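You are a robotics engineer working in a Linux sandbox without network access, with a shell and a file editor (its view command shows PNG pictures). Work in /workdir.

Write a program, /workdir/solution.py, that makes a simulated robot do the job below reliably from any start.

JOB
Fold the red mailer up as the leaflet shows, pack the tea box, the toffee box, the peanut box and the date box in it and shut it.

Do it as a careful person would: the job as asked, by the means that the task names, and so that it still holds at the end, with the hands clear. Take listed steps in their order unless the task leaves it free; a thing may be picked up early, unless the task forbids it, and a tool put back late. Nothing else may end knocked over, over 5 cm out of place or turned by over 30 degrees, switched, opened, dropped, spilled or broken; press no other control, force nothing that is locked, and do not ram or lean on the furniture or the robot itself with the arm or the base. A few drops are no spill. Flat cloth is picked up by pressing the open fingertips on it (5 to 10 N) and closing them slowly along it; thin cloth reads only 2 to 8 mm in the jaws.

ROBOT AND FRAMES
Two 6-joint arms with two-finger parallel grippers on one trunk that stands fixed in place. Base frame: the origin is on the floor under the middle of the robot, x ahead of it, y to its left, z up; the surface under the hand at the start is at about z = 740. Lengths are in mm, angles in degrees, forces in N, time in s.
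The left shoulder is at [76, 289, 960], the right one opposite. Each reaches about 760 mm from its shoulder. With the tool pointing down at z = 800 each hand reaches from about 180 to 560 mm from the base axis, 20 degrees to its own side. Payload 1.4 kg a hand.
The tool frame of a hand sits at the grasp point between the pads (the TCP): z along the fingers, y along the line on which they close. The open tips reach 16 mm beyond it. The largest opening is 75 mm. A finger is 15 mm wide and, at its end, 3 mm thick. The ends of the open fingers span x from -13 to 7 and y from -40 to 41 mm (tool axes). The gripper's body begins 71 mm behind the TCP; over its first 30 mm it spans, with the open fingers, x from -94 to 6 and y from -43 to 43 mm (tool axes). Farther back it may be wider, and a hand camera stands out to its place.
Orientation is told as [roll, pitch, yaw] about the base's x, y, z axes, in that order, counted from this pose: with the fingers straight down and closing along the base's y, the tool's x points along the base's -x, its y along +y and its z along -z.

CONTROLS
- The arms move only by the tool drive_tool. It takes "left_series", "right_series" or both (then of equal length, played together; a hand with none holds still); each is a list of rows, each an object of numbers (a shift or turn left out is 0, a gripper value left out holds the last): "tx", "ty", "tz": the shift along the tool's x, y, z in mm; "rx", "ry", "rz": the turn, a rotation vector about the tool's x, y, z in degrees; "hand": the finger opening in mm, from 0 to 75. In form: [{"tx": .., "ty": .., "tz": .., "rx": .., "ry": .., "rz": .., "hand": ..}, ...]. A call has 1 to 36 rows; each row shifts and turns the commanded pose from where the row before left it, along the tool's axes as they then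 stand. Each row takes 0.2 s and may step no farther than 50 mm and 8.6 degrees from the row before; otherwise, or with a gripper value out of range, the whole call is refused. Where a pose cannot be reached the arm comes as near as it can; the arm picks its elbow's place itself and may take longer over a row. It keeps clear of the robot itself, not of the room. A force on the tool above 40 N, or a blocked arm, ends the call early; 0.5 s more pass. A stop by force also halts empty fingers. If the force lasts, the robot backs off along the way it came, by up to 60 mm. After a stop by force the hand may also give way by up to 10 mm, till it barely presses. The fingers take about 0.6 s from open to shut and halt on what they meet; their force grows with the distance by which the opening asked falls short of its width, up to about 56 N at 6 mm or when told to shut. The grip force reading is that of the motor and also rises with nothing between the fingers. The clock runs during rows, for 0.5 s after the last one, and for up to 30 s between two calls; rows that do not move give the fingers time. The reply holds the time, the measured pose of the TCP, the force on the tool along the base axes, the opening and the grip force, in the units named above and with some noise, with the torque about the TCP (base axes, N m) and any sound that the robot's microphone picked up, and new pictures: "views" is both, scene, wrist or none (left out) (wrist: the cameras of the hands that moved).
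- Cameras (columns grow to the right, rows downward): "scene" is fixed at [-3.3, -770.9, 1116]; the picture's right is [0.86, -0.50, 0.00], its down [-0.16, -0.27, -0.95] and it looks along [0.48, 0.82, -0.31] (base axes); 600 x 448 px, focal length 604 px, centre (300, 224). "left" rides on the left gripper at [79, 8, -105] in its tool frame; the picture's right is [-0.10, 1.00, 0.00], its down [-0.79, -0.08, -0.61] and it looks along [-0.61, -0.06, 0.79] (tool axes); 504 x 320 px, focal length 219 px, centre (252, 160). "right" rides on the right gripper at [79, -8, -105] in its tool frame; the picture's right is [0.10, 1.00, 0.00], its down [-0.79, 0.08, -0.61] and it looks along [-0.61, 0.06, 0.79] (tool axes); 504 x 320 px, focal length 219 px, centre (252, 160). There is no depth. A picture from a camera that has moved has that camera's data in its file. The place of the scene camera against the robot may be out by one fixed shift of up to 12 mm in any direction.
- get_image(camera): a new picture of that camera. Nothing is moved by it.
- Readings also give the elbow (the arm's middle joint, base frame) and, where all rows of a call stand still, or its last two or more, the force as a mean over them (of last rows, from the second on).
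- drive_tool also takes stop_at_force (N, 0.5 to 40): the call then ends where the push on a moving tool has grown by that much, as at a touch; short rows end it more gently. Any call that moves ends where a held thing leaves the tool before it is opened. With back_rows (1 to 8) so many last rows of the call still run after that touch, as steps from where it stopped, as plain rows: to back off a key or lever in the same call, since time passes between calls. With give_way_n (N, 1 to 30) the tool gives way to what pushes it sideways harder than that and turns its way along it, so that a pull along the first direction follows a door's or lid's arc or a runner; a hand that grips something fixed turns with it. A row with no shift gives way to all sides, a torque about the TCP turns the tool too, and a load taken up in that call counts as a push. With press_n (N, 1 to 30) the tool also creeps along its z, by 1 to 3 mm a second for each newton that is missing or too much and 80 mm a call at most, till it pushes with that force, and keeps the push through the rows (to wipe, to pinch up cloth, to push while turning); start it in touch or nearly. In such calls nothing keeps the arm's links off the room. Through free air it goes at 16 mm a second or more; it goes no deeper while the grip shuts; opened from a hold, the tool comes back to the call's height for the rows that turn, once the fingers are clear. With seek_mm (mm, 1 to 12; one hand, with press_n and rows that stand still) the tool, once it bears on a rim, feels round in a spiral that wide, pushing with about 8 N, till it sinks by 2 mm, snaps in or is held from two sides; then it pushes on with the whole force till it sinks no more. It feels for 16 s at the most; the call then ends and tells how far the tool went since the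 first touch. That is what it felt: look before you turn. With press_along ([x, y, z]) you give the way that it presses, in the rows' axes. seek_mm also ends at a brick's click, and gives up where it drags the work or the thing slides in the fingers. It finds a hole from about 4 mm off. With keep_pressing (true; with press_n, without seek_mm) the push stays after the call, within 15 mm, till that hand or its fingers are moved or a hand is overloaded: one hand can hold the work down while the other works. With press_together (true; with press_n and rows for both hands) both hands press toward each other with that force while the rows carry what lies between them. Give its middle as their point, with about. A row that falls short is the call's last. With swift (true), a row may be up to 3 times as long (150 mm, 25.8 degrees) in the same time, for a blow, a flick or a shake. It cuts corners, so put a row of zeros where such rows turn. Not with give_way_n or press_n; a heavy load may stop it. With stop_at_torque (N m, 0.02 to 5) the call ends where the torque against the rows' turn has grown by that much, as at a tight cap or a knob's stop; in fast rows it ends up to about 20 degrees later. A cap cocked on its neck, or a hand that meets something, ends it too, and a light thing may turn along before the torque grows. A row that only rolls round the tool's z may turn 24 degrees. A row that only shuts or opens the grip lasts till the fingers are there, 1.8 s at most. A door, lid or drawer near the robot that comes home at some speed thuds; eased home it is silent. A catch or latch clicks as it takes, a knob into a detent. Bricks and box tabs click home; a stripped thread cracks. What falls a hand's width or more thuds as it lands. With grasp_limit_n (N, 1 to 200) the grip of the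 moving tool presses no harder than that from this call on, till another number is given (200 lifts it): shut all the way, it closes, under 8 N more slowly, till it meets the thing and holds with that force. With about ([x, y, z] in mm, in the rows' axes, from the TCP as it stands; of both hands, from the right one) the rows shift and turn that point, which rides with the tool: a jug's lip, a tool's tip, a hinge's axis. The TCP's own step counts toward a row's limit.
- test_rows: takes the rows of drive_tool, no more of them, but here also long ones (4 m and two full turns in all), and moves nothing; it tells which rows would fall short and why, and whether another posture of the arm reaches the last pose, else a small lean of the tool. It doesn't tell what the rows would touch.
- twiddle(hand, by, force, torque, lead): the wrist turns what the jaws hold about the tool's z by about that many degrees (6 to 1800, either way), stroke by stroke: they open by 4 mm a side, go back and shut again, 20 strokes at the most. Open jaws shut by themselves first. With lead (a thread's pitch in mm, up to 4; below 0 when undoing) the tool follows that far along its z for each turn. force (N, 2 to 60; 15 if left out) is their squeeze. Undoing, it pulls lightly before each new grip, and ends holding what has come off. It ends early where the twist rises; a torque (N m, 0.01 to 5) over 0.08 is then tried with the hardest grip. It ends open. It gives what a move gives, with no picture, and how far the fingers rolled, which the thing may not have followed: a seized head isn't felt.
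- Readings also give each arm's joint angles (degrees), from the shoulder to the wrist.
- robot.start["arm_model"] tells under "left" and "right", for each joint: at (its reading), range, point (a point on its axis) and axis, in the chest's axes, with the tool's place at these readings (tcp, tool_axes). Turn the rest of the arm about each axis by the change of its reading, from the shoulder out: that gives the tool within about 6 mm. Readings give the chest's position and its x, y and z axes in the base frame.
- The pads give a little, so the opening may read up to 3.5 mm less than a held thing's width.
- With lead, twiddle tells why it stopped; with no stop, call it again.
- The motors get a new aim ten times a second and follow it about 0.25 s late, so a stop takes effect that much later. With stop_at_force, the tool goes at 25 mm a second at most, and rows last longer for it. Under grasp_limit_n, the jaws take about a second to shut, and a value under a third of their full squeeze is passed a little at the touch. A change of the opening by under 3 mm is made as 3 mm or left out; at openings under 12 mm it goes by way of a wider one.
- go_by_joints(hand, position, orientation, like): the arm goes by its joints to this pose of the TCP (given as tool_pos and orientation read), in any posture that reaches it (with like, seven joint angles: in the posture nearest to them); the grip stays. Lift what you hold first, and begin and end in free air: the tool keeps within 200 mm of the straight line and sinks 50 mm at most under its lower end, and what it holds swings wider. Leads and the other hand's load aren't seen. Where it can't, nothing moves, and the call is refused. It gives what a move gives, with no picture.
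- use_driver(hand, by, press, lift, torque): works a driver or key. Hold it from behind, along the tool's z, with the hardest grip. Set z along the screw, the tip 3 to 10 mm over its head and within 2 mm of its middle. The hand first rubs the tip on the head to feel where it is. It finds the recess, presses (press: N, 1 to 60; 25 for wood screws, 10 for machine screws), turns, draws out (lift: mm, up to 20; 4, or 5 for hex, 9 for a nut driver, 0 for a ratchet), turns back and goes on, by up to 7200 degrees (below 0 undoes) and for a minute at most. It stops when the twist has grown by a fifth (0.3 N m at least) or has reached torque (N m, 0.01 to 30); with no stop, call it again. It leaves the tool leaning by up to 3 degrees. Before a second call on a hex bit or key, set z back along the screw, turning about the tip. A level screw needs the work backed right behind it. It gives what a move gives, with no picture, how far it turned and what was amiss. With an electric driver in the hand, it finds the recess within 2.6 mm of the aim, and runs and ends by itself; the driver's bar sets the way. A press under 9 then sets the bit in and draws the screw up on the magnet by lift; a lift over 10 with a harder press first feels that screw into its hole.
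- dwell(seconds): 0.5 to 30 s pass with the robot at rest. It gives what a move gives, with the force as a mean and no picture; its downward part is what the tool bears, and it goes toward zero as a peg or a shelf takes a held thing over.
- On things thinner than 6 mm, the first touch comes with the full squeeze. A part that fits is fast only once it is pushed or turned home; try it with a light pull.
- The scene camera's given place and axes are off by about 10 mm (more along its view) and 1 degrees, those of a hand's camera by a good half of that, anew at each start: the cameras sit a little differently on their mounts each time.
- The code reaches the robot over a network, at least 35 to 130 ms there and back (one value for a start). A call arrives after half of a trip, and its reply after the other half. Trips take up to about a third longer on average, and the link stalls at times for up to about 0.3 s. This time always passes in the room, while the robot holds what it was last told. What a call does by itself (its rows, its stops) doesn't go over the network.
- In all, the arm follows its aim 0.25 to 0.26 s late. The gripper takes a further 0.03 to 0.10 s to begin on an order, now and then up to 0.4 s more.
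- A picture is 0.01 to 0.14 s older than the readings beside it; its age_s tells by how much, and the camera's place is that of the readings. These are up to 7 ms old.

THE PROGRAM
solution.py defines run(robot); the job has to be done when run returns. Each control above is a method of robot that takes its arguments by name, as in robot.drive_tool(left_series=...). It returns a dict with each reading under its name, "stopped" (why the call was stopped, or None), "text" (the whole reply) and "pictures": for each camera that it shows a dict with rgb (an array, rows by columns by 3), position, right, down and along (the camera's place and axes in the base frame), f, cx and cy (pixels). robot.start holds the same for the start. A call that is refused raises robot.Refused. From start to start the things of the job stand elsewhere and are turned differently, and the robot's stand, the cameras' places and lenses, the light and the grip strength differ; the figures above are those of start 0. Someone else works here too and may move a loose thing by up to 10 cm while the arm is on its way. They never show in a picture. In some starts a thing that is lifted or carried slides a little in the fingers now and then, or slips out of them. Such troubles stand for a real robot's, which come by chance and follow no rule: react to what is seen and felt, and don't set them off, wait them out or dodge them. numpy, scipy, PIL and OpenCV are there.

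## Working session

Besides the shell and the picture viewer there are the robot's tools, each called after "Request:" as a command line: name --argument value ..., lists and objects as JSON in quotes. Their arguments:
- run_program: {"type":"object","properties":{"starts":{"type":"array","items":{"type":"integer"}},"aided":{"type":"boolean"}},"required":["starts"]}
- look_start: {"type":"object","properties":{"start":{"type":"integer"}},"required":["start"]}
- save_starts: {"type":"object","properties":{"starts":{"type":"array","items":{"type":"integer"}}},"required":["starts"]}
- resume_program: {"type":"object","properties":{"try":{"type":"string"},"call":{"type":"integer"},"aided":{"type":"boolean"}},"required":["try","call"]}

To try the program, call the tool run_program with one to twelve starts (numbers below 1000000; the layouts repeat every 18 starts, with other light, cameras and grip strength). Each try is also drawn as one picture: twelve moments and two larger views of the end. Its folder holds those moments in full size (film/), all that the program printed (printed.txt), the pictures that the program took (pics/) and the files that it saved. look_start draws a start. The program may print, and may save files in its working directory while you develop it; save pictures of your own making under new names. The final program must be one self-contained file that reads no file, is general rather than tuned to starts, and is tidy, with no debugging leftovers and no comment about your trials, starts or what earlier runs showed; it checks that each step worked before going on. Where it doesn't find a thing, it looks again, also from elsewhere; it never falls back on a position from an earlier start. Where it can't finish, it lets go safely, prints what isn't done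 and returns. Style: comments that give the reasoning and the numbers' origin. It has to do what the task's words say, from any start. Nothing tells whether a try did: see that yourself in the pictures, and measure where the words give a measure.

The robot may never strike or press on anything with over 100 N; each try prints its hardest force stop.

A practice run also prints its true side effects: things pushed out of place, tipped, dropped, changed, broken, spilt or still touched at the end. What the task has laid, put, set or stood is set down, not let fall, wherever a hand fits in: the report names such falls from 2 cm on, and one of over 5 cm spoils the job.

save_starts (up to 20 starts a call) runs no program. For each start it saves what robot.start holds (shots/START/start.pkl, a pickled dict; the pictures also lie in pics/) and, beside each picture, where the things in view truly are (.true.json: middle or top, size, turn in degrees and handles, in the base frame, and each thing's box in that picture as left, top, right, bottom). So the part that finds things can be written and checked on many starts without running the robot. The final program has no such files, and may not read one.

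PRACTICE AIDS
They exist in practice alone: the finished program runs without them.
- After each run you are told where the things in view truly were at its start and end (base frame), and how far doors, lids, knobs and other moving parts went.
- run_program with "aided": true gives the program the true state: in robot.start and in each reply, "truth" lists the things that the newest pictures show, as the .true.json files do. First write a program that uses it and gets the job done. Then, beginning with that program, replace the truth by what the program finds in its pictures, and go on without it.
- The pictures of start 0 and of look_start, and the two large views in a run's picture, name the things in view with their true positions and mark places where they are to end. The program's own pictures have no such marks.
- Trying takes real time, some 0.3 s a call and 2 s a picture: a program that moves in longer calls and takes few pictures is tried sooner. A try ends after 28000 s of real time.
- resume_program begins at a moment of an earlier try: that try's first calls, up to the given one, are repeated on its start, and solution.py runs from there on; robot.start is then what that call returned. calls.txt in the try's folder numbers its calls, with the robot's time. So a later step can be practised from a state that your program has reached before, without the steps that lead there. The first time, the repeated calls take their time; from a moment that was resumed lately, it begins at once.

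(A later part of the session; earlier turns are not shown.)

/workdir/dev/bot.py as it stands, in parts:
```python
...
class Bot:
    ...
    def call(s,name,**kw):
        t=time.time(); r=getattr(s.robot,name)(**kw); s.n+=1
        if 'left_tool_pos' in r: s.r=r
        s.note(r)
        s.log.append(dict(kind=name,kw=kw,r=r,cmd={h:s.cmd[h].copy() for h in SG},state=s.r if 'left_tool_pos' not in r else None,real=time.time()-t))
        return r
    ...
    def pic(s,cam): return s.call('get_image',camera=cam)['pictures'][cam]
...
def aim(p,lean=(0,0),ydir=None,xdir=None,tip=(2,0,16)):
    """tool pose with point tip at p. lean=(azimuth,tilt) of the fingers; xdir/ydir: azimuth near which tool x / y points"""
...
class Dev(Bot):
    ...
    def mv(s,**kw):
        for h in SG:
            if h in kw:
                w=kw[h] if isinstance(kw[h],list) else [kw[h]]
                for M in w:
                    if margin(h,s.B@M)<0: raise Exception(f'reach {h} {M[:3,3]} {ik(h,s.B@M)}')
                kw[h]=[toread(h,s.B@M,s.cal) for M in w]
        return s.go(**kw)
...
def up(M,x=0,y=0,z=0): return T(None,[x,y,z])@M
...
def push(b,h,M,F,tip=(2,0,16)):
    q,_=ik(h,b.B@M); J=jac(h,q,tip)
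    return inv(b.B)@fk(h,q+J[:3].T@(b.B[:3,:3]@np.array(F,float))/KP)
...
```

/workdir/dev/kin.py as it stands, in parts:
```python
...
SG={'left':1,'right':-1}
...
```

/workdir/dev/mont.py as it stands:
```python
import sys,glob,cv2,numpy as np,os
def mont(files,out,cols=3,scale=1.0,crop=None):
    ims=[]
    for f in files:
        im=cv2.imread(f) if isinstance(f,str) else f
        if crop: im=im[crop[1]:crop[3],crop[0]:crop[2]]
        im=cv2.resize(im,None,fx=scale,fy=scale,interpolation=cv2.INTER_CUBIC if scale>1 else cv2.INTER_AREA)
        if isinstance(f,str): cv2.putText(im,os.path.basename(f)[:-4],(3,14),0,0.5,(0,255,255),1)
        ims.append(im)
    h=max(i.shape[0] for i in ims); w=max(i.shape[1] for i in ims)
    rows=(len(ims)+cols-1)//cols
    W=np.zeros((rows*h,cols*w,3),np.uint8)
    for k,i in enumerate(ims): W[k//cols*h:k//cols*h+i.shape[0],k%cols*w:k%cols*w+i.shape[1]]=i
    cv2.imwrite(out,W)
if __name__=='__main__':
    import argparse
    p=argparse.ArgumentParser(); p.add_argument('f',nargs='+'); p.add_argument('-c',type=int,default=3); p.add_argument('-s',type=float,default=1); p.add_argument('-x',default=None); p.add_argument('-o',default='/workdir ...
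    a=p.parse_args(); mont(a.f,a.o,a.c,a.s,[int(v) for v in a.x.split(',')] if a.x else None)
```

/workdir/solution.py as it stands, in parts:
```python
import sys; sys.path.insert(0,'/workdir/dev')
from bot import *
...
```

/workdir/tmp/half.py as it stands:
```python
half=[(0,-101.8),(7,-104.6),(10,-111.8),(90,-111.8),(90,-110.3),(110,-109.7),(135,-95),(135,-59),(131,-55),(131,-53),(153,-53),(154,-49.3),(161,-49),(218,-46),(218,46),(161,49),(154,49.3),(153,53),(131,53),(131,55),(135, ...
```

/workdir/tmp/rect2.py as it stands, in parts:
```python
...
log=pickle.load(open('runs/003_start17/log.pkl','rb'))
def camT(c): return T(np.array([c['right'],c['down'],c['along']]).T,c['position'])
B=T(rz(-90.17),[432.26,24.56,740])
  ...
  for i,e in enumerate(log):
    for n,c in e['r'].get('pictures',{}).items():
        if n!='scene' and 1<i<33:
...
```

View /workdir/start0/pics/000_scene.png

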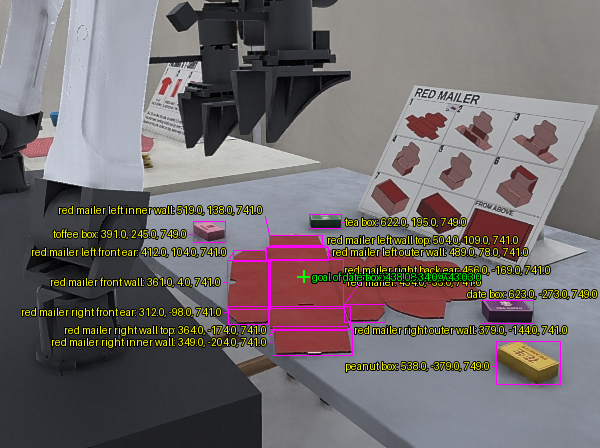

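View /workdir/tmp/leaf.png

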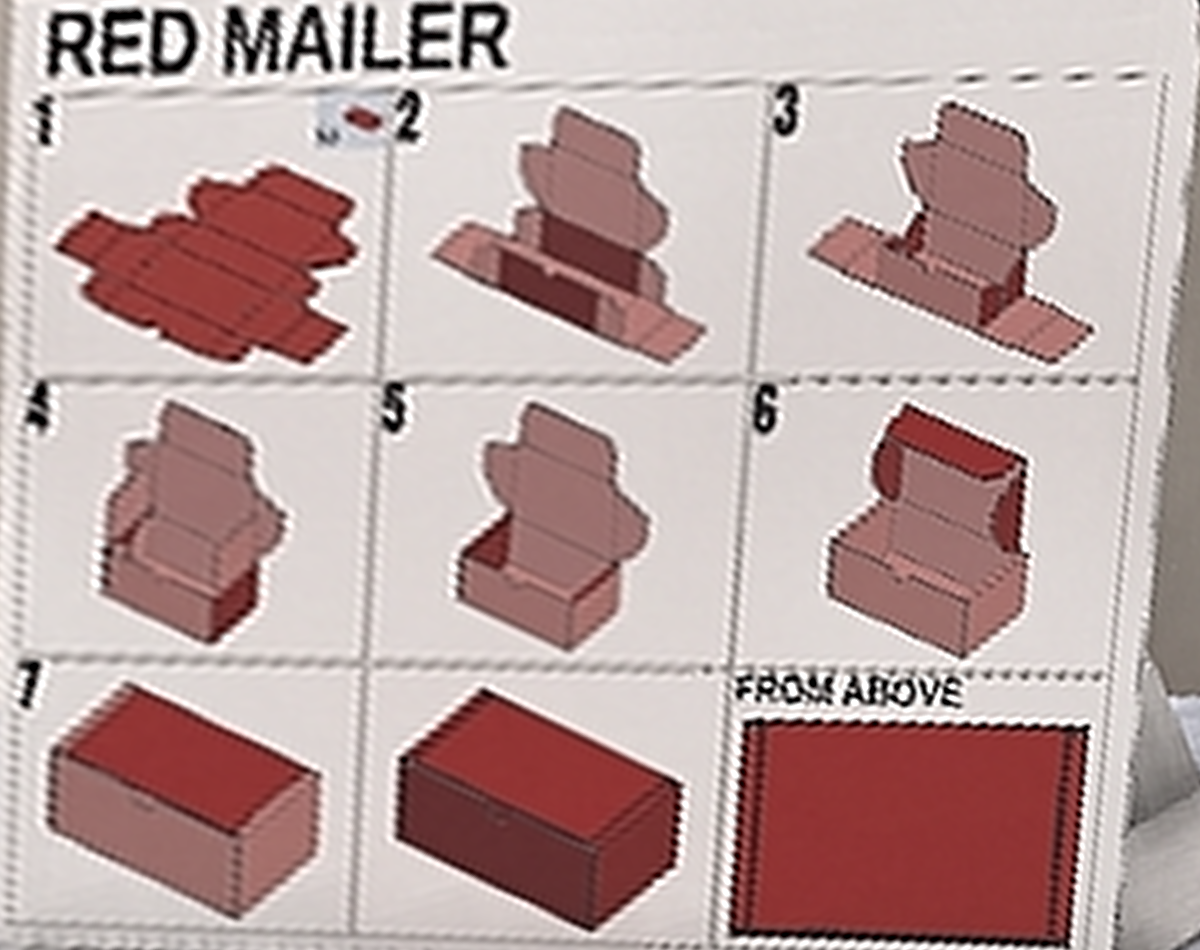

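```bash
cd /workdir && ./o; ls runs/013_start17 runs/013_start17/film; python3 -c "
import json
d=json.load(open('shots/17/pics/000_scene.true.json'))
for t in (d if isinstance(d,list) else d.get('things',d)): print(t)
"; nproc
```

```text
2  l [-12.7  71.9   2.6] F[-3.4 -0.3 -8.1] op0  [405, 24, 741] -86.0 0 
3  l [20.5 74.3  1.3] F[ -0.6  -0.4 -14.2] op0  [404, 24, 741] -86.0 0 
4  r [-102.4  -65.9  -22.4] F[ 0.6  0.2 -1.7] op75  [404, 24, 741] -86.0 0 
6 15 r [-106.4  -69.6   -6.6] F[-0.2  0.3  2.2] op75  [404, 24, 742] -86.0 0 FW=4
7 back r [-104.3  -64.7  -23.2] F[ 1.1 -0.1 -1.6] op75  [404, 24, 741] -86.0 0 
8 35 r [-104.8  -72.9    7.9] F[0.3 0.4 4.1] op75  [407, 23, 743] -84.0 1 FW=7
9 back r [-102.2  -64.5  -22.1] F[ 0.6 -0.1 -0.6] op75  [407, 23, 741] -84.0 0 
10 60 r [-78.2 -65.4  30.4] F[-0.2 -0.2  2.4] op75  [410, 22, 741] -82.0 0 LBE=1
11 back r [-98.3 -65.2   0.3] F[  6.6   0.8 -16.4] op75  [410, 22, 743] -82.0 2 BW=2 FW=-6 LBE=1
12 90 r [-53.2 -64.8  45.9] F[ 0.5  0.  -1.2] op75  [410, 22, 741] -82.0 0 LBE=1
13 back r [-99.2 -65.6  -0.4] F[  6.3   0.8 -15.2] op75  [410, 22, 743] -82.0 2 BW=2 FW=-8 LBE=1
14 110 r [-38.4 -64.2  42.6] F[ 0.4 -0.  -1. ] op75  [410, 22, 741] -82.0 0 LBE=1
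15 back r [-99.1 -64.9  -0.2] F[  6.5   0.8 -16. ] op75  [410, 22, 743] -82.0 2 BW=2 FW=-7 LBE=1
16 130 r [-27.5 -66.3  35.9] F[ 0.7  0.2 -1.1] op75  [410, 22, 741] -82.0 0 LBE=1
17 back r [-98.5 -65.7  -0.1] F[  6.2   0.9 -15.2] op75  [410, 22, 743] -82.0 2 BW=2 FW=-8 LBE=1
18 free r [-98.5 -65.8  -0.1] F[  6.1   0.9 -15.2] op75  [410, 22, 743] -82.0 2 BW=2 FW=-8 LBE=1
runs/013_start17:
calls.txt
film
film.png
log.pkl
out.txt
pics
printed.txt
solution.py
state.pkl

runs/013_start17/film:
00_0s.png
01_7s.png
02_13s.png
03_13s.png
04_19s.png
05_26s.png
06_33s.png
07_40s.png
08_45s.png
09_45s.png
10_45s.png
11_45s.png
{'name': 'red mailer', 'centre': [432.0, 25.0, 741.0], 'size': [186.0, 103.0, 3.0], 'yaw': -90.0, 'tilt': 0, 'foot_top_z': [740.0, 743.0], 'box': [277, 247, 383, 294]}
{'name': 'tea box', 'centre': [442.0, 459.0, 749.0], 'size': [60.0, 36.0, 18.0], 'yaw': -10.0, 'tilt': 0, 'foot_top_z': [740.0, 758.0], 'box': [115, 373, 183, 423]}
{'name': 'red mailer inside', 'top': [436.0, 25.0, 743.0], 'size': [142.0, 76.0], 'yaw': -90.0}
{'name': 'toffee box', 'centre': [561.0, 333.0, 749.0], 'size': [60.0, 36.0, 18.0], 'yaw': 17.0, 'tilt': 0, 'foot_top_z': [740.0, 758.0], 'box': [111, 311, 169, 339]}
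{'name': 'peanut box', 'centre': [483.0, -364.0, 749.0], 'size': [60.0, 36.0, 18.0], 'yaw': -113.0, 'tilt': 0, 'foot_top_z': [740.0, 758.0], 'box': [368, 198, 399, 213]}
{'name': 'date box', 'centre': [665.0, -302.0, 749.0], 'size': [60.0, 36.0, 18.0], 'yaw': 169.0, 'tilt': 0, 'foot_top_z': [740.0, 758.0], 'box': [281, 196, 312, 211]}
{'name': 'red mailer left front ear', 'centre': [352.0, 137.0, 741.0], 'handles': [[356.0, 154.0, 741.0]], 'moves': 'turns', 'axis': [1.0, 0.0, 0.0], 'pivot': [350.0, 115.0, 741.0], 'now': -0.0, 'shut_open': [90.0, 0.0], 'box': [330, 293, 379, 312]}
{'name': 'red mailer front wall', 'centre': [351.0, 25.0, 741.0], 'moves': 'turns', 'axis': [0.0, 1.0, 0.0], 'pivot': [381.0, 25.0, 741.0], 'now': 0.0, 'shut_open': [90.0, 0.0], 'box': [341, 256, 418, 302]}
{'name': 'red mailer left outer wall', 'centre': [433.0, 149.0, 741.0], 'moves': 'turns', 'axis': [1.0, 0.0, 0.0], 'pivot': [433.0, 118.0, 741.0], 'now': -0.0, 'shut_open': [90.0, 0.0], 'box': [254, 282, 340, 311]}
{'name': 'red mailer left wall top', 'centre': [433.0, 182.0, 741.0], 'moves': 'turns', 'axis': [1.0, 0.0, 0.0], 'pivot': [433.0, 179.0, 741.0], 'now': -0.0, 'shut_open': [90.0, 0.0], 'box': [255, 297, 319, 312]}
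{'name': 'red mailer left inner wall', 'centre': [433.0, 215.0, 741.0], 'handles': [[433.0, 238.0, 741.0]], 'moves': 'turns', 'axis': [1.0, 0.0, 0.0], 'pivot': [433.0, 186.0, 741.0], 'now': -0.0, 'shut_open': [90.0, 0.0], 'box': [234, 299, 317, 330]}
{'name': 'red mailer left back ear', 'centre': [513.0, 137.0, 741.0], 'handles': [[509.0, 154.0, 741.0]], 'moves': 'turns', 'axis': [1.0, 0.0, 0.0], 'pivot': [515.0, 114.0, 741.0], 'now': 0.0, 'shut_open': [90.0, 0.0], 'box': [236, 275, 275, 293]}
{'name': 'red mailer right front ear', 'centre': [351.0, -88.0, 741.0], 'handles': [[355.0, -105.0, 741.0]], 'moves': 'turns', 'axis': [-1.0, 0.0, 0.0], 'pivot': [349.0, -65.0, 741.0], 'now': -0.0, 'shut_open': [90.0, 0.0], 'box': [385, 248, 420, 261]}
{'name': 'red mailer back wall', 'centre': [514.0, 24.0, 741.0], 'moves': 'turns', 'axis': [0.0, -1.0, 0.0], 'pivot': [484.0, 24.0, 741.0], 'now': -0.0, 'shut_open': [90.0, 0.0], 'box': [243, 243, 327, 282]}
{'name': 'red mailer right outer wall', 'centre': [432.0, -99.0, 741.0], 'moves': 'turns', 'axis': [-1.0, 0.0, 0.0], 'pivot': [432.0, -69.0, 741.0], 'now': -0.0, 'shut_open': [90.0, 0.0], 'box': [328, 237, 396, 256]}
{'name': 'red mailer left lid wing', 'centre': [595.0, 128.0, 741.0], 'handles': [[605.0, 150.0, 741.0]], 'moves': 'turns', 'axis': [1.0, 0.0, 0.0], 'pivot': [593.0, 106.0, 741.0], 'now': 0.0, 'shut_open': [90.0, 0.0], 'box': [187, 265, 244, 281]}
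2
```

```bash
cd /workdir && cat tmp/rect2.py tmp/fit.py | head -120; cat > tmp/top.py <<'E'
import sys,pickle,json; sys.path.insert(0,'/workdir/dev'); sys.path.insert(0,'/workdir/tmp')
import numpy as np, cv2
from kin import *
poses=np.load('/workdir/tmp/poses.npy')
S=0.27
def top(p):
    X,Y=np.meshgrid(np.arange(1000,50,-1/S),np.arange(650,-650,-1/S),indexing='ij')
    D=np.stack([X,Y,0*X+740],-1)-p['position']
    z=D@np.array(p['along']); u=D@np.array(p['right'])/z*p['f']+p['cx']; v=D@np.array(p['down'])/z*p['f']+p['cy']
    u[z<10]=-9
    return cv2.remap(p['rgb'],u.astype('f4'),v.astype('f4'),cv2.INTER_LINEAR)
px=lambda x,y:(int((650-y)*S),int((1000-x)*S))
ims=[]
for n in range(18):
    st=pickle.load(open(f'/workdir/shots/{n}/start.pkl','rb'))
    im=top(st['pictures']['scene']).copy()
    for h in SG:
        w=top(st['pictures'][h]); m=(im.sum(2)==0)|((im.max(2)<70)&(w.max(2)>70)); im[m]=w[m]
    seen={}
    for c in ('scene','left','right'):
        for t in json.load(open(f'/workdir/shots/{n}/pics/000_{c}.true.json')): seen[t['name']]=t
    for k,t in seen.items():
        if 'mailer' not in k: cv2.circle(im,px(*t['centre'][:2]),9,(0,255,0),1)
    for h in SG: cv2.circle(im,px(60,300*SG[h]),int(490*S),(0,0,255),1)
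    cv2.putText(im,f'{n} {poses[n][0]:.0f},{poses[n][1]:.0f},{poses[n][2]:.0f}',(4,14),0,0.45,(255,255,0),1)
    ims.append(im)
    print(n,[k for k in seen if 'mailer' not in k and 'box' not in k],end=' ')
M=np.vstack([np.hstack(ims[i:i+5]+[0*ims[0]]*(5-len(ims[i:i+5]))) for i in range(0,18,5)])
cv2.imwrite('/workdir/tmp/m.png',M[...,::-1])
E
python3 tmp/top.py
```

```text
import sys; sys.path.insert(0,'dev')
from kin import *
from mont import mont
import pickle,cv2
from scipy.optimize import least_squares
from scipy.ndimage import map_coordinates
np.set_printoptions(precision=1,suppress=True,linewidth=170)
log=pickle.load(open('runs/003_start17/log.pkl','rb'))
def camT(c): return T(np.array([c['right'],c['down'],c['along']]).T,c['position'])
B=T(rz(-90.17),[432.26,24.56,740])
half=[(0,-102),(9,-111.8),(90,-111.8),(90,-109),(118,-109),(135,-95),(135,-60),(128,-53),(125,-50),(154,-50),(161,-47.5),(218,-45),(218,45),(161,47.5),(154,50),(125,50),(128,53),(135,60),(135,95),(118,109),(92,110),(86,114),(106,127),(120,147),(126,165),(126,188),(84,207),(76,213),(76,250),(72,260),(60,266.6),(0,266.6)]
def redness(rgb):
    a=rgb.astype('f4'); return (a[...,0]-0.5*(a[...,1]+a[...,2]))
def proj(C,c,P):
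    Q=(P-C[:3,3])@C[:3,:3]
    return np.stack([Q[...,0]/Q[...,2]*c['f']+c['cx']-.5,Q[...,1]/Q[...,2]*c['f']+c['cy']-.5],-1),Q[...,2]
def samples(half):
    P=[];N=[]
    for sg in (1,-1):
        H=np.array(half,float)
        for a,b in zip(H[:-1],H[1:]):
            L=np.linalg.norm(b-a); n=max(1,int(L/3)); d=(b-a)/L
            for t in (np.arange(n)+.5)/n:
                p=a+t*(b-a); P.append([p[0]*sg,p[1],3]); N.append([d[1]*sg,-d[0],0])
    return np.array(P),np.array(N)
def align(c,C,P,N):
    red=redness(c['rgb']); gray=c['rgb'].astype('f4').max(-1)
    fing=cv2.dilate(cv2.erode((gray<85).astype('u1'),np.ones((5,5))),np.ones((11,11)))
    for R in (14,8,4,3,2):
        p,z=proj(C,c,P); p2,_=proj(C,c,P+np.cross(N,[0,0,1])); t=p2-p; t/=np.linalg.norm(t,axis=1)[:,None]
        n=np.stack([t[:,1],-t[:,0]],1); n*=np.sign(((proj(C,c,P+N)[0]-p)*n).sum(1))[:,None]
        s=np.arange(-R,R+.01,.5); X=p[:,None]+s[None,:,None]*n[:,None]
        ok=(z>10)&(X[...,0].min(1)>1)&(X[...,0].max(1)<502)&(X[...,1].min(1)>1)&(X[...,1].max(1)<318)
        v=map_coordinates(red,[X[...,1],X[...,0]],order=1); 
        ok&=map_coordinates(fing,[p[:,1],p[:,0]],order=0)==0
        g=v[:,:-2]-v[:,2:]; k=g.argmax(1); ok&=(g.max(1)>20)&(k>0)&(k<g.shape[1]-1); k=np.clip(k,1,g.shape[1]-2); i=np.arange(len(k))
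        d=(g[i,k-1]-g[i,k+1])/(2*(g[i,k-1]-2*g[i,k]+g[i,k+1])-1e-9)
        q=p+(s[k+1]+d*.5)[:,None]*n
        def f(x):
            C2=C@T(Rv(x[:3]),x[3:]); return np.r_[((proj(C2,c,P[ok])[0]-q[ok])*n[ok]).sum(1),x[:3]*.05,x[3:]*.02]
        o=least_squares(f,np.zeros(6),loss='cauchy',f_scale=max(.5,R/6)); C=C@T(Rv(o.x[:3]),o.x[3:])
    return C,ok.sum(),np.median(abs(o.fun)),fing
if __name__=='__main__':
  import os
  if os.path.exists('tmp/half.py'): exec(open('tmp/half.py').read())
  P,N=samples(half); k=4
  v,u=np.mgrid[275:-120:-1/k,-230:230:1/k]; G=np.stack([u,v,3+0*u],-1)
  acc=0;W=0;out=[]
  for i,e in enumerate(log):
    for n,c in e['r'].get('pictures',{}).items():
        if n!='scene' and 1<i<33:
            C0=inv(B)@camT(c); C,m,res,fing=align(c,C0,P,N)
            D=C@inv(C0); tcp=inv(B)@pose(e['r'],n)
            print(i,n,m,round(res,2),'rot',B[:3,:3]@rv(D[:3,:3]),'tcp',B[:3,:3]@((D@tcp)[:3,3]-tcp[:3,3]),q6(e['r'],n))
            out.append((n,q6(e['r'],n),B@C,camT(c),res))
            p,z=proj(C,c,G); p=p.astype('f4'); p[z<5]=-9
            im=cv2.remap(c['rgb'],p[...,0],p[...,1],cv2.INTER_CUBIC).astype('f4')
            w=cv2.remap((1-fing).astype('f4'),p[...,0],p[...,1],cv2.INTER_LINEAR)*(C[2,3]/np.linalg.norm(G-C[:3,3],axis=-1))**3*(150/np.maximum(z,50))**3*(res<.6)
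            w=w**2; acc=acc+im*w[...,None]; W=W+w
  im=(acc+acc[:,::-1])/((W+W[:,::-1])[...,None]+1e-12)
  im=im.clip(0,255).astype('u1')[...,::-1].copy()
  pickle.dump(out,open('tmp/al.pkl','wb'))
  for a in range(0,230,10):
      cv2.line(im,((a+230)*k,0),((a+230)*k,8),(0,0,0)); cv2.putText(im,str(a),((a+230)*k-10,22),0,.4,(0,0,0))
      for b in range(-120,280,10): cv2.circle(im,((a+230)*k,(275-b)*k),1,(0,255,255),-1)
  for b in range(-120,280,10): cv2.putText(im,str(b),(455*k-20,(275-b)*k+4),0,.4,(0,0,0))
  H=np.array(half); 
  for p in H: cv2.circle(im,(int((p[0]+230)*k),int((275-p[1])*k)),3,(0,255,0),1)
  cv2.imwrite('tmp/m.png',im[:,220*k:])
import sys; sys.path.insert(0,'dev')
from kin import *
import pickle
from scipy.optimize import least_squares
np.set_printoptions(precision=2,suppress=True,linewidth=170)
out=pickle.load(open('tmp/al.pkl','rb'))
def grav(side,q):
    F=chain(side,q)
    pts=[(1,F[1]@[0,0,132,1],1.24),(2,F[2]@[-55,0,120,1],0.85),(3,F[3]@[0,0,55,1],.46),(4,F[4]@[0,0,30,1],.35),(5,F[5]@[0,0,90,1],.6)]
    s=SG[side]; ax=[-s*F[0][:3,2],F[1][:3,1],F[2][:3,1],F[3][:3,1],-s*F[4][:3,0],-s*F[5][:3,2]]
    return np.array([sum(np.cross(p[:3]-F[j][:3,3],[0,0,-9.81e-3*m])@ax[j] for k,p,m in pts if k>=j) for j in range(6)])
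for side in SG:
    D=[o for o in out if o[0]==side]
    for mode in (0,1):
        def model(x,o):
            q=o[1]; X=inv(fk(side,q))@o[3]
            qq=q+x[:6]+(x[12:18]*grav(side,q) if mode else 0)
            return fk(side,qq)@X@T(Rv(x[6:9]),x[9:12])
        def f(x):
            r=[]
            for o in D:
                E=inv(model(x,o))@o[2]; r+=list(rv(E[:3,:3])/.2)+list((E@[0,0,150,1])[:3]-[0,0,150])
            return np.r_[r,x[:6]/3,x[6:9]/.6,x[9:12]/4,x[12:]/1]
        o=least_squares(f,np.zeros(18),loss='soft_l1')
        R=o.fun[:len(D)*6].reshape(-1,6)*[.2,.2,.2,1,1,1]
        print(side,mode,o.x,'\n rms',R.std(0))
    for d,r in zip(D,R): print(r,d[1],grav(side,d[1]))Traceback (most recent call last):
  File "/workdir/tmp/top.py", line 21, in <module>
    for t in json.load(open(f'/workdir/shots/{n}/pics/000_{c}.true.json')): seen[t['name']]=t
                                                                                 ~^^^^^^^^
TypeError: string indices must be integers, not 'str'
```

View /workdir/tmp/m.png

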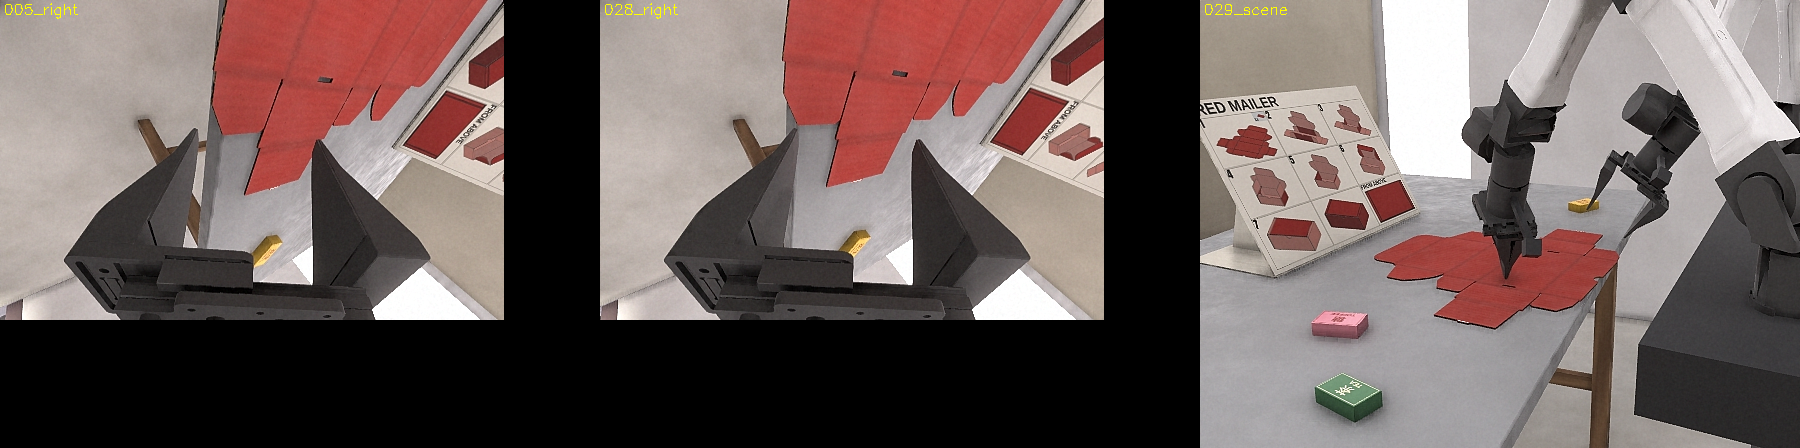

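```bash
cd /workdir && sed -i "s/for t in json.load(open(f'\/workdir\/shots\/{n}\/pics\/000_{c}.true.json')):/for t in json.load(open(f'\/workdir\/shots\/{n}\/pics\/000_{c}.true.json'))['things']:/" tmp/top.py && python3 tmp/top.py
```

```text
0 [] 1 [] 2 [] 3 [] 4 [] 5 [] 6 [] 7 [] 8 [] 9 [] 10 [] 11 [] 12 [] 13 [] 14 [] 15 [] 16 [] 17 [] 
```

View /workdir/tmp/m.png

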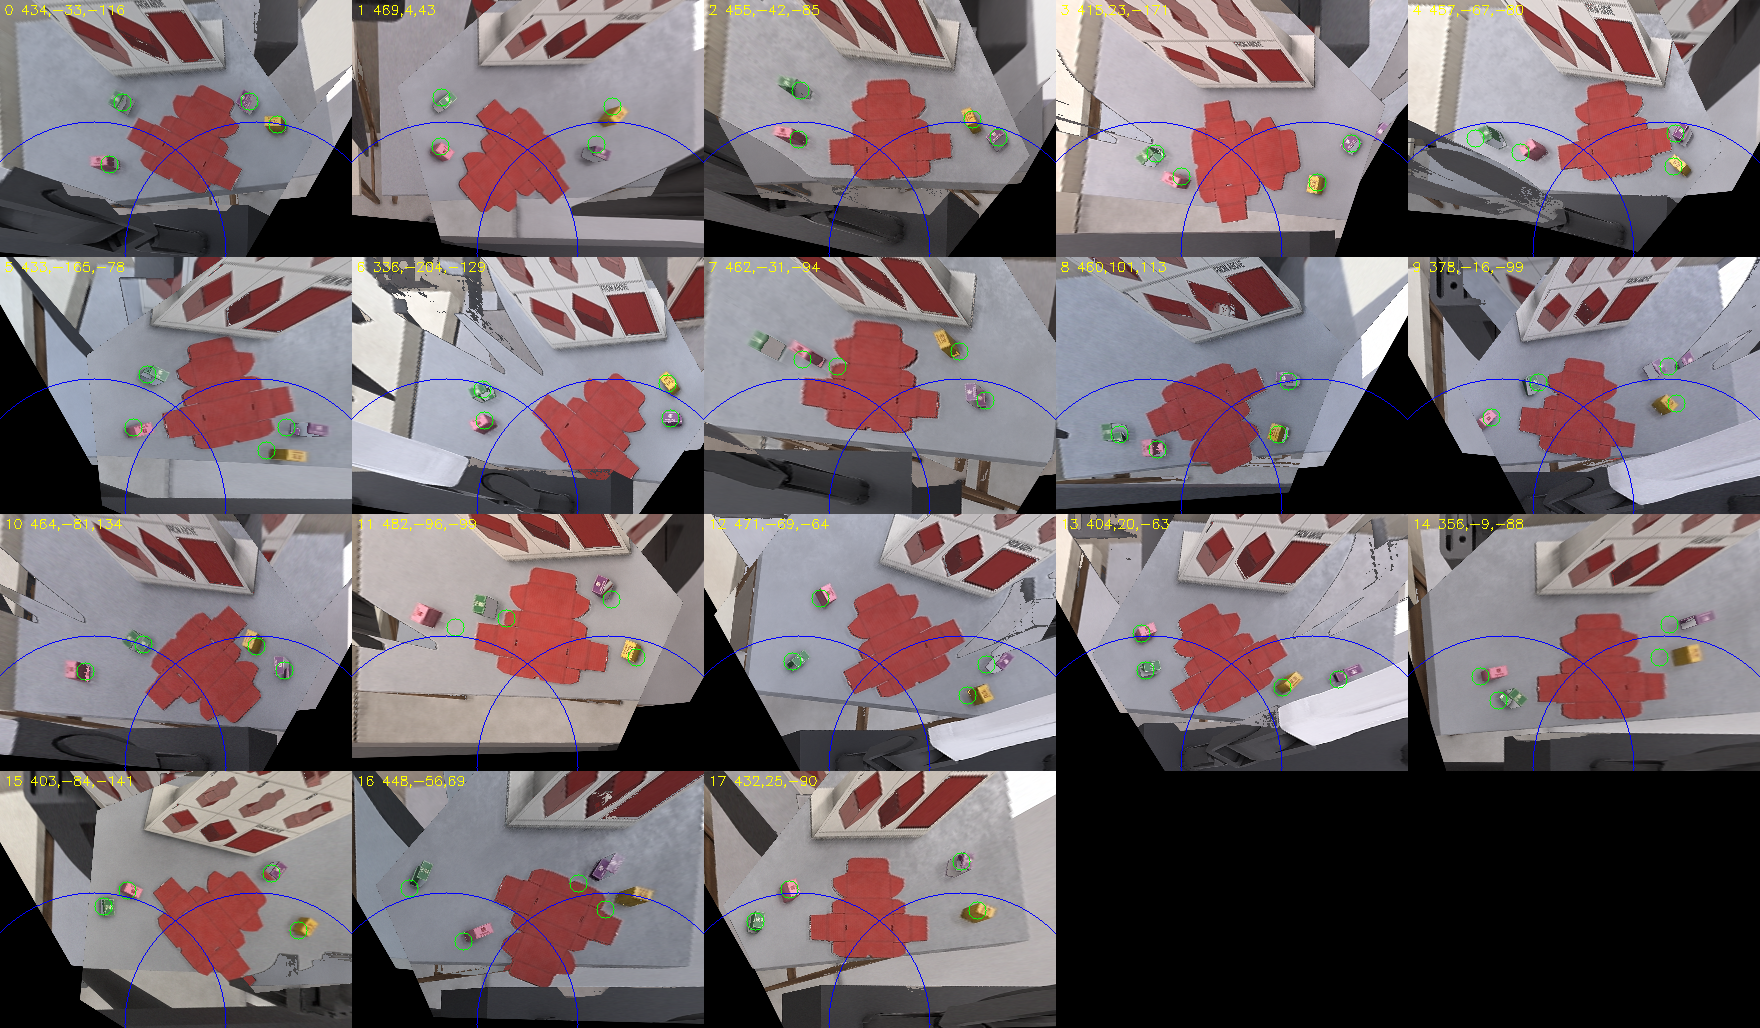

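```bash
cd /workdir && cat > solution.py <<'E'
import sys; sys.path.insert(0,'/workdir/dev')
from bot import *
@session
def run(b):
        H=aim([0,-70,3],(-80,40),ydir=10)
        tip=(2,0,16)
        def at(y,z,tilt=15): return aim([0,y,z],(90,tilt),xdir=20-20,tip=tip)
        b.mv(left=up(H,z=30),right=at(-240,40,35),hand={'left':0,'right':0})
        b.mv(left=[H,push(b,'left',H,[0,0,-14])],mm=10); b.st('left')
        def P(a,r,N,Ft=0,tilt=25,c=93.25,dz=-1.5):
            a=np.radians(a); e=np.array([0,-np.cos(a),np.sin(a)]); t=np.array([0,np.sin(a),np.cos(a)])
            p=np.array([0,-c,1.5])+r*e+dz*t
            return push(b,'right',at(p[1],p[2],tilt),-N*e+Ft*t)
        b.mv(right=[at(-232,10,25),P(0,137,0,-2),P(0,127,7,-2)],mm=8); b.st('right','pre')
        for a in (5,10,20,30,45):
            b.mv(right=P(a,127,7,1),mm=8); b.st('right',a)
        b.pic('scene'); b.pic('right')
        b.mv(right=P(45,150,0),mm=8); b.st('right','off')
        b.call('dwell',seconds=3); b.st('right','free')
        b.pic('scene')
E
./dry
```

```text
  File "/workdir/solution.py", line 8, in run
    if margin(h,s.B@M)<0: raise Exception(f'reach {h} {M[:3,3]} {ik(h,s.B@M)}')
Exception: reach right [  -2.  -249.2   53.1] (array([ -3.5,  30.9, 119.5,  32. ,  55.1, 175.9]), 0)
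dry time 0
```

```bash
cd /workdir && sed -i 's/xdir=20-20/xdir=180/' solution.py && ./dry
```

```text
dry time 20.0
```

Request:
run_program --starts '[17]' --aided true

```text
start 17: the program ran to its end; ended at 21 s after 13 calls; force stops 0; side effects: favour is still touched; picture: runs/014_start17/film.png
truly, at the start (base frame, mm): red mailer middle [432.0, 25.0, 741.0], turned -90.0 degrees; tea box middle [442.0, 459.0, 749.0], turned -10.0 degrees; red mailer inside top [436.0, 25.0, 743.0], turned -90.0 degrees; toffee box middle [561.0, 333.0, 749.0], turned 17.0 degrees; peanut box middle [483.0, -364.0, 749.0], turned -113.0 degrees; date box middle [665.0, -302.0, 749.0], turned 169.0 degrees; red mailer left front ear middle [352.0, 137.0, 741.0], turned to -0.0 degrees (shut 90.0, open 0.0); red mailer front wall middle [351.0, 25.0, 741.0], turned to 0.0 degrees (shut 90.0, open 0.0); red mailer left outer wall middle [433.0, 149.0, 741.0], turned to -0.0 degrees (shut 90.0, open 0.0); red mailer left wall top middle [433.0, 182.0, 741.0], turned to -0.0 degrees (shut 90.0, open 0.0); red mailer left inner wall middle [433.0, 215.0, 741.0], turned to -0.0 degrees (shut 90.0, open 0.0); red mailer left back ear middle [513.0, 137.0, 741.0], turned to 0.0 degrees (shut 90.0, open 0.0); red mailer right front ear middle [351.0, -88.0, 741.0], turned to -0.0 degrees (shut 90.0, open 0.0); red mailer back wall middle [514.0, 24.0, 741.0], turned to -0.0 degrees (shut 90.0, open 0.0); red mailer right outer wall middle [432.0, -99.0, 741.0], turned to -0.0 degrees (shut 90.0, open 0.0); red mailer left lid wing middle [595.0, 128.0, 741.0], turned to 0.0 degrees (shut 90.0, open 0.0)
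truly, at the end (base frame, mm): red mailer middle [432.0, 25.0, 741.0], turned -90.0 degrees; tea box middle [442.0, 459.0, 749.0], turned -10.0 degrees; red mailer inside top [436.0, 25.0, 743.0], turned -90.0 degrees; toffee box middle [561.0, 333.0, 749.0], turned 17.0 degrees; peanut box middle [483.0, -364.0, 749.0], turned -113.0 degrees; date box middle [665.0, -302.0, 749.0], turned 169.0 degrees; red mailer right outer wall middle [432.0, -99.0, 742.0], turned to 0.0 degrees (shut 90.0, open 0.0); red mailer right front ear middle [351.0, -88.0, 742.0], turned to 0.0 degrees (shut 90.0, open 0.0); red mailer right back ear middle [513.0, -88.0, 741.0], turned to 0.0 degrees (shut 90.0, open 0.0); red mailer right wall top middle [432.0, -133.0, 742.0], turned to -0.0 degrees (shut 90.0, open 0.0); red mailer front wall middle [351.0, 25.0, 742.0], turned to 0.0 degrees (shut 90.0, open 0.0); red mailer back wall middle [514.0, 24.0, 741.0], turned to 0.0 degrees (shut 90.0, open 0.0); red mailer right inner wall middle [432.0, -166.0, 742.0], turned to -0.0 degrees (shut 90.0, open 0.0); red mailer right lid wing middle [594.0, -80.0, 741.0], turned to 0.0 degrees (shut 90.0, open 0.0); red mailer lid middle [595.0, 24.0, 741.0], turned to -0.0 degrees (shut 90.0, open 0.0); red mailer left outer wall middle [433.0, 149.0, 741.0], turned to -0.0 degrees (shut 90.0, open 0.0)
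truly, parts that move: red mailer left front ear turns from 90 (shut) to 0 (open) degrees: -0 at the start, -0 to -0 on the way, -0 at the end; red mailer front wall turns from 90 (shut) to 0 (open) degrees: 0 at the start, 0 to 0 on the way, 0 at the end; red mailer left outer wall turns from 90 (shut) to 0 (open) degrees: -0 at the start, -0 to -0 on the way, -0 at the end; red mailer left wall top turns from 90 (shut) to 0 (open) degrees: -0 at the start, -0 to -0 on the way, -0 at the end; red mailer left inner wall turns from 90 (shut) to 0 (open) degrees: -0 at the start, -0 to -0 on the way, -0 at the end; red mailer left back ear turns from 90 (shut) to 0 (open) degrees: 0 at the start, 0 to 0 on the way, 0 at the end; red mailer right front ear turns from 90 (shut) to 0 (open) degrees: -0 at the start, -0 to -0 on the way, 0 at the end; red mailer back wall turns from 90 (shut) to 0 (open) degrees: -0 at the start, -0 to -0 on the way, 0 at the end
```

```bash
cd /workdir && ./o; ./p 3
```

```text
2  l [ -1.8 -66.6   2.1] F[ -0.3  -0.5 -13.7] op0  [432, 25, 741] -90.0 0 
3 pre r [  -3.7 -192.7    7.3] F[ 0.2  0.6 -0.4] op0  [432, 25, 741] -90.0 0 
4 5 r [  -4.1 -188.2   18.8] F[ 0.1 -0.5  1.3] op0  [432, 25, 741] -90.0 0 
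5 10 r [  -3.4 -188.5   28.4] F[-0.  -0.1  0.5] op0  [432, 25, 741] -90.0 0 
6 20 r [  -5.  -185.1   46.4] F[ 0.1 -0.   0. ] op0  [432, 25, 741] -90.0 0 
7 30 r [  -4.3 -178.5   62. ] F[-0.  -0.3  0. ] op0  [432, 25, 741] -90.0 0 
8 45 r [  -4.7 -165.1   83. ] F[ 0.1 -0.5  0.7] op0  [432, 25, 741] -90.0 0 
11 off r [  -2.2 -199.1  103.4] F[ 0.2 -0.7  1. ] op0  [432, 25, 741] -90.0 0 
12 free r [  -1.7 -199.   102.9] F[ 0.1 -0.8  1.1] op0  [432, 25, 741] -90.0 0 
```

```bash
cd /workdir && python3 - <<'E'
s=open('solution.py').read()
s=s.replace("b.mv(right=[at(-232,10,25),P(0,137,0,-2),P(0,127,7,-2)],mm=8); b.st('right','pre')","""b.mv(right=[at(-228,10,25),P(0,132,0,-4)],mm=8); b.st('right','touch')
        b.mv(right=[P(0,127,4,-5)],mm=8); b.st('right','slide')
        b.mv(right=[P(0,127,9,-4)],mm=8); b.st('right','pre')""")
open('solution.py','w').write(s)
E
./dry
```

```text
dry time 21.8
```

Request:
run_program --starts '[17]' --aided true

```text
start 17: the program ran to its end; ended at 23 s after 15 calls; force stops 0; side effects: favour is still touched; picture: runs/015_start17/film.png
truly, at the start (base frame, mm): red mailer middle [432.0, 25.0, 741.0], turned -90.0 degrees; tea box middle [442.0, 459.0, 749.0], turned -10.0 degrees; red mailer inside top [436.0, 25.0, 743.0], turned -90.0 degrees; toffee box middle [561.0, 333.0, 749.0], turned 17.0 degrees; peanut box middle [483.0, -364.0, 749.0], turned -113.0 degrees; date box middle [665.0, -302.0, 749.0], turned 169.0 degrees; red mailer left front ear middle [352.0, 137.0, 741.0], turned to -0.0 degrees (shut 90.0, open 0.0); red mailer front wall middle [351.0, 25.0, 741.0], turned to 0.0 degrees (shut 90.0, open 0.0); red mailer left outer wall middle [433.0, 149.0, 741.0], turned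 to -0.0 degrees (shut 90.0, open 0.0); red mailer left wall top middle [433.0, 182.0, 741.0], turned to -0.0 degrees (shut 90.0, open 0.0); red mailer left inner wall middle [433.0, 215.0, 741.0], turned to -0.0 degrees (shut 90.0, open 0.0); red mailer left back ear middle [513.0, 137.0, 741.0], turned to 0.0 degrees (shut 90.0, open 0.0); red mailer right front ear middle [351.0, -88.0, 741.0], turned to -0.0 degrees (shut 90.0, open 0.0); red mailer back wall middle [514.0, 24.0, 741.0], turned to -0.0 degrees (shut 90.0, open 0.0); red mailer right outer wall middle [432.0, -99.0, 741.0], turned to -0.0 degrees (shut 90.0, open 0.0); red mailer left lid wing middle [595.0, 128.0, 741.0], turned to 0.0 degrees (shut 90.0, open 0.0)
truly, at the end (base frame, mm): red mailer middle [432.0, 25.0, 741.0], turned -90.0 degrees; tea box middle [442.0, 459.0, 749.0], turned -10.0 degrees; red mailer inside top [436.0, 25.0, 743.0], turned -90.0 degrees; toffee box middle [561.0, 333.0, 749.0], turned 17.0 degrees; peanut box middle [483.0, -364.0, 749.0], turned -113.0 degrees; date box middle [665.0, -302.0, 749.0], turned 169.0 degrees; red mailer right outer wall middle [432.0, -99.0, 741.0], turned to 0.0 degrees (shut 90.0, open 0.0); red mailer right front ear middle [351.0, -87.0, 742.0], turned to 0.0 degrees (shut 90.0, open 0.0); red mailer right back ear middle [513.0, -88.0, 742.0], turned to 0.0 degrees (shut 90.0, open 0.0); red mailer right wall top middle [432.0, -133.0, 741.0], turned to 0.0 degrees (shut 90.0, open 0.0); red mailer front wall middle [351.0, 25.0, 742.0], turned to 0.0 degrees (shut 90.0, open 0.0); red mailer back wall middle [514.0, 25.0, 741.0], turned to -0.0 degrees (shut 90.0, open 0.0); red mailer right inner wall middle [432.0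, -166.0, 742.0], turned to 0.0 degrees (shut 90.0, open 0.0); red mailer right lid wing middle [594.0, -80.0, 741.0], turned to 0.0 degrees (shut 90.0, open 0.0); red mailer lid middle [595.0, 24.0, 741.0], turned to 0.0 degrees (shut 90.0, open 0.0); red mailer left outer wall middle [433.0, 149.0, 742.0], turned to 0.0 degrees (shut 90.0, open 0.0)
truly, parts that move: red mailer left front ear turns from 90 (shut) to 0 (open) degrees: -0 at the start, -0 to -0 on the way, -0 at the end; red mailer front wall turns from 90 (shut) to 0 (open) degrees: 0 at the start, 0 to 0 on the way, 0 at the end; red mailer left outer wall turns from 90 (shut) to 0 (open) degrees: -0 at the start, -0 to -0 on the way, 0 at the end; red mailer left wall top turns from 90 (shut) to 0 (open) degrees: -0 at the start, -0 to -0 on the way, -0 at the end; red mailer left inner wall turns from 90 (shut) to 0 (open) degrees: -0 at the start, -0 to -0 on the way, -0 at the end; red mailer left back ear turns from 90 (shut) to 0 (open) degrees: 0 at the start, 0 to 0 on the way, 0 at the end; red mailer right front ear turns from 90 (shut) to 0 (open) degrees: -0 at the start, -0 to -0 on the way, 0 at the end; red mailer back wall turns from 90 (shut) to 0 (open) degrees: -0 at the start, -0 to -0 on the way, -0 at the end
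```

```bash
cd /workdir && ./o; ./p 3
```

```text
2  l [ -1.8 -66.6   2.1] F[ -0.3  -0.5 -13.7] op0  [432, 25, 741] -90.0 0 
3 touch r [  -1.5 -230.1   -3.4] F[ 0.1  0.8 -2.9] op0  [432, 25, 741] -90.0 0 
4 slide r [  -2.3 -224.6   -2.8] F[ 0.3  5.1 -5. ] op0  [432, 25, 741] -90.0 0 
5 pre r [  -2.8 -222.7   -2.4] F[ 0.5  9.7 -3.7] op0  [432, 25, 741] -90.0 0 
6 5 r [  -3.5 -192.1   18.9] F[0.2 0.8 0.8] op0  [432, 25, 741] -90.0 0 
7 10 r [  -4.2 -191.2   27. ] F[0.1 0.6 0.6] op0  [432, 25, 741] -90.0 0 
8 20 r [  -5.2 -185.9   45.9] F[0.2 0.1 0.2] op0  [432, 25, 741] -90.0 0 
9 30 r [  -5.4 -178.6   61.7] F[ 0.1 -0.5  0.4] op0  [432, 25, 741] -90.0 0 
10 45 r [  -4.  -165.5   81.8] F[ 0.  -0.3  0.5] op0  [432, 25, 741] -90.0 0 
13 off r [  -2.3 -199.1  102.3] F[ 0.2 -0.7  0.8] op0  [432, 25, 741] -90.0 0 
14 free r [  -1.4 -198.7  102.6] F[ 0.1 -0.8  0.9] op0  [432, 25, 741] -90.0 0 
```

```bash
cd /workdir && cat > solution.py <<'E'
import sys; sys.path.insert(0,'/workdir/dev')
from bot import *
@session
def run(b):
        H=aim([0,-60,3],(-80,40),ydir=10)
        tip=(2,-37.5,16)
        def at(y,z,tilt=15): return aim([20,y,z],(90,tilt),xdir=180,tip=tip)
        b.mv(left=up(H,z=30),right=at(-240,40,35),hand={'left':0,'right':75})
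        b.mv(left=[H,push(b,'left',H,[0,0,-14])],mm=10); b.st('left')
        def P(a,r,N,Ft=0,tilt=15,c=93.25,dz=-1.5):
            a=np.radians(a); e=np.array([0,-np.cos(a),np.sin(a)]); t=np.array([0,np.sin(a),np.cos(a)])
            p=np.array([0,-c,1.5])+r*e+dz*t
            return push(b,'right',at(p[1],p[2],tilt),-N*e+Ft*t,tip)
        b.mv(right=[at(-228,10),P(0,132,0,-4)],mm=8); b.st('right','touch',tip)
        b.mv(right=[P(0,125,4,-4)],mm=8); b.st('right','slide',tip)
        b.mv(right=[P(0,125,6,-3)],mm=8); b.st('right','pre',tip)
        for a,Ft in ((0,-1),(0,0.5),(2,1),(5,1),(10,1),(20,1),(30,1),(45,1)):
            b.mv(right=P(a,125,6,Ft),mm=8); b.st('right',a,tip)
        b.pic('scene'); b.pic('right')
        b.mv(right=P(45,150,0),mm=8); b.st('right','off',tip)
        b.call('dwell',seconds=3); b.st('right','free',tip)
        b.pic('scene')
E
./dry
```

```text
dry time 24.200000000000003
```

Request:
run_program --starts '[17]' --aided true

```text
start 17: the program ran to its end; ended at 24 s after 18 calls; force stops 0; side effects: favour is still touched; picture: runs/016_start17/film.png
truly, at the start (base frame, mm): red mailer middle [432.0, 25.0, 741.0], turned -90.0 degrees; tea box middle [442.0, 459.0, 749.0], turned -10.0 degrees; red mailer inside top [436.0, 25.0, 743.0], turned -90.0 degrees; toffee box middle [561.0, 333.0, 749.0], turned 17.0 degrees; peanut box middle [483.0, -364.0, 749.0], turned -113.0 degrees; date box middle [665.0, -302.0, 749.0], turned 169.0 degrees; red mailer left front ear middle [352.0, 137.0, 741.0], turned to -0.0 degrees (shut 90.0, open 0.0); red mailer front wall middle [351.0, 25.0, 741.0], turned to 0.0 degrees (shut 90.0, open 0.0); red mailer left outer wall middle [433.0,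 149.0, 741.0], turned to -0.0 degrees (shut 90.0, open 0.0); red mailer left wall top middle [433.0, 182.0, 741.0], turned to -0.0 degrees (shut 90.0, open 0.0); red mailer left inner wall middle [433.0, 215.0, 741.0], turned to -0.0 degrees (shut 90.0, open 0.0); red mailer left back ear middle [513.0, 137.0, 741.0], turned to 0.0 degrees (shut 90.0, open 0.0); red mailer right front ear middle [351.0, -88.0, 741.0], turned to -0.0 degrees (shut 90.0, open 0.0); red mailer back wall middle [514.0, 24.0, 741.0], turned to -0.0 degrees (shut 90.0, open 0.0); red mailer right outer wall middle [432.0, -99.0, 741.0], turned to -0.0 degrees (shut 90.0, open 0.0); red mailer left lid wing middle [595.0, 128.0, 741.0], turned to 0.0 degrees (shut 90.0, open 0.0)
truly, at the end (base frame, mm): red mailer middle [432.0, 25.0, 741.0], turned -90.0 degrees; tea box middle [442.0, 459.0, 749.0], turned -10.0 degrees; red mailer inside top [436.0, 25.0, 743.0], turned -90.0 degrees; toffee box middle [561.0, 333.0, 749.0], turned 17.0 degrees; peanut box middle [483.0, -364.0, 749.0], turned -113.0 degrees; date box middle [665.0, -302.0, 749.0], turned 169.0 degrees; red mailer right outer wall middle [432.0, -99.0, 742.0], turned to 0.0 degrees (shut 90.0, open 0.0); red mailer front wall middle [351.0, 25.0, 742.0], turned to 0.0 degrees (shut 90.0, open 0.0); red mailer back wall middle [514.0, 24.0, 741.0], turned to 0.0 degrees (shut 90.0, open 0.0); red mailer right front ear middle [351.0, -88.0, 742.0], turned to 0.0 degrees (shut 90.0, open 0.0); red mailer right back ear middle [513.0, -88.0, 741.0], turned to 0.0 degrees (shut 90.0, open 0.0); red mailer right wall top middle [432.0, -133.0, 742.0], turned to 11.2 degrees (shut 90.0, open 0.0); red mailer right inner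 wall middle [432.0, -166.0, 748.0], turned to -1.5 degrees (shut 90.0, open 0.0); red mailer lid middle [595.0, 24.0, 741.0], turned to -0.0 degrees (shut 90.0, open 0.0); red mailer right lid wing middle [595.0, -80.0, 741.0], turned to 0.0 degrees (shut 90.0, open 0.0); red mailer left outer wall middle [433.0, 149.0, 741.0], turned to -0.0 degrees (shut 90.0, open 0.0)
truly, parts that move: red mailer left front ear turns from 90 (shut) to 0 (open) degrees: -0 at the start, -0 to -0 on the way, -0 at the end; red mailer front wall turns from 90 (shut) to 0 (open) degrees: 0 at the start, 0 to 0 on the way, 0 at the end; red mailer left outer wall turns from 90 (shut) to 0 (open) degrees: -0 at the start, -0 to -0 on the way, -0 at the end; red mailer left wall top turns from 90 (shut) to 0 (open) degrees: -0 at the start, -0 to -0 on the way, -0 at the end; red mailer left inner wall turns from 90 (shut) to 0 (open) degrees: -0 at the start, -0 to -0 on the way, -0 at the end; red mailer left back ear turns from 90 (shut) to 0 (open) degrees: 0 at the start, 0 to 0 on the way, 0 at the end; red mailer right front ear turns from 90 (shut) to 0 (open) degrees: -0 at the start, -0 to -0 on the way, 0 at the end; red mailer back wall turns from 90 (shut) to 0 (open) degrees: -0 at the start, -0 to -0 on the way, 0 at the end
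```

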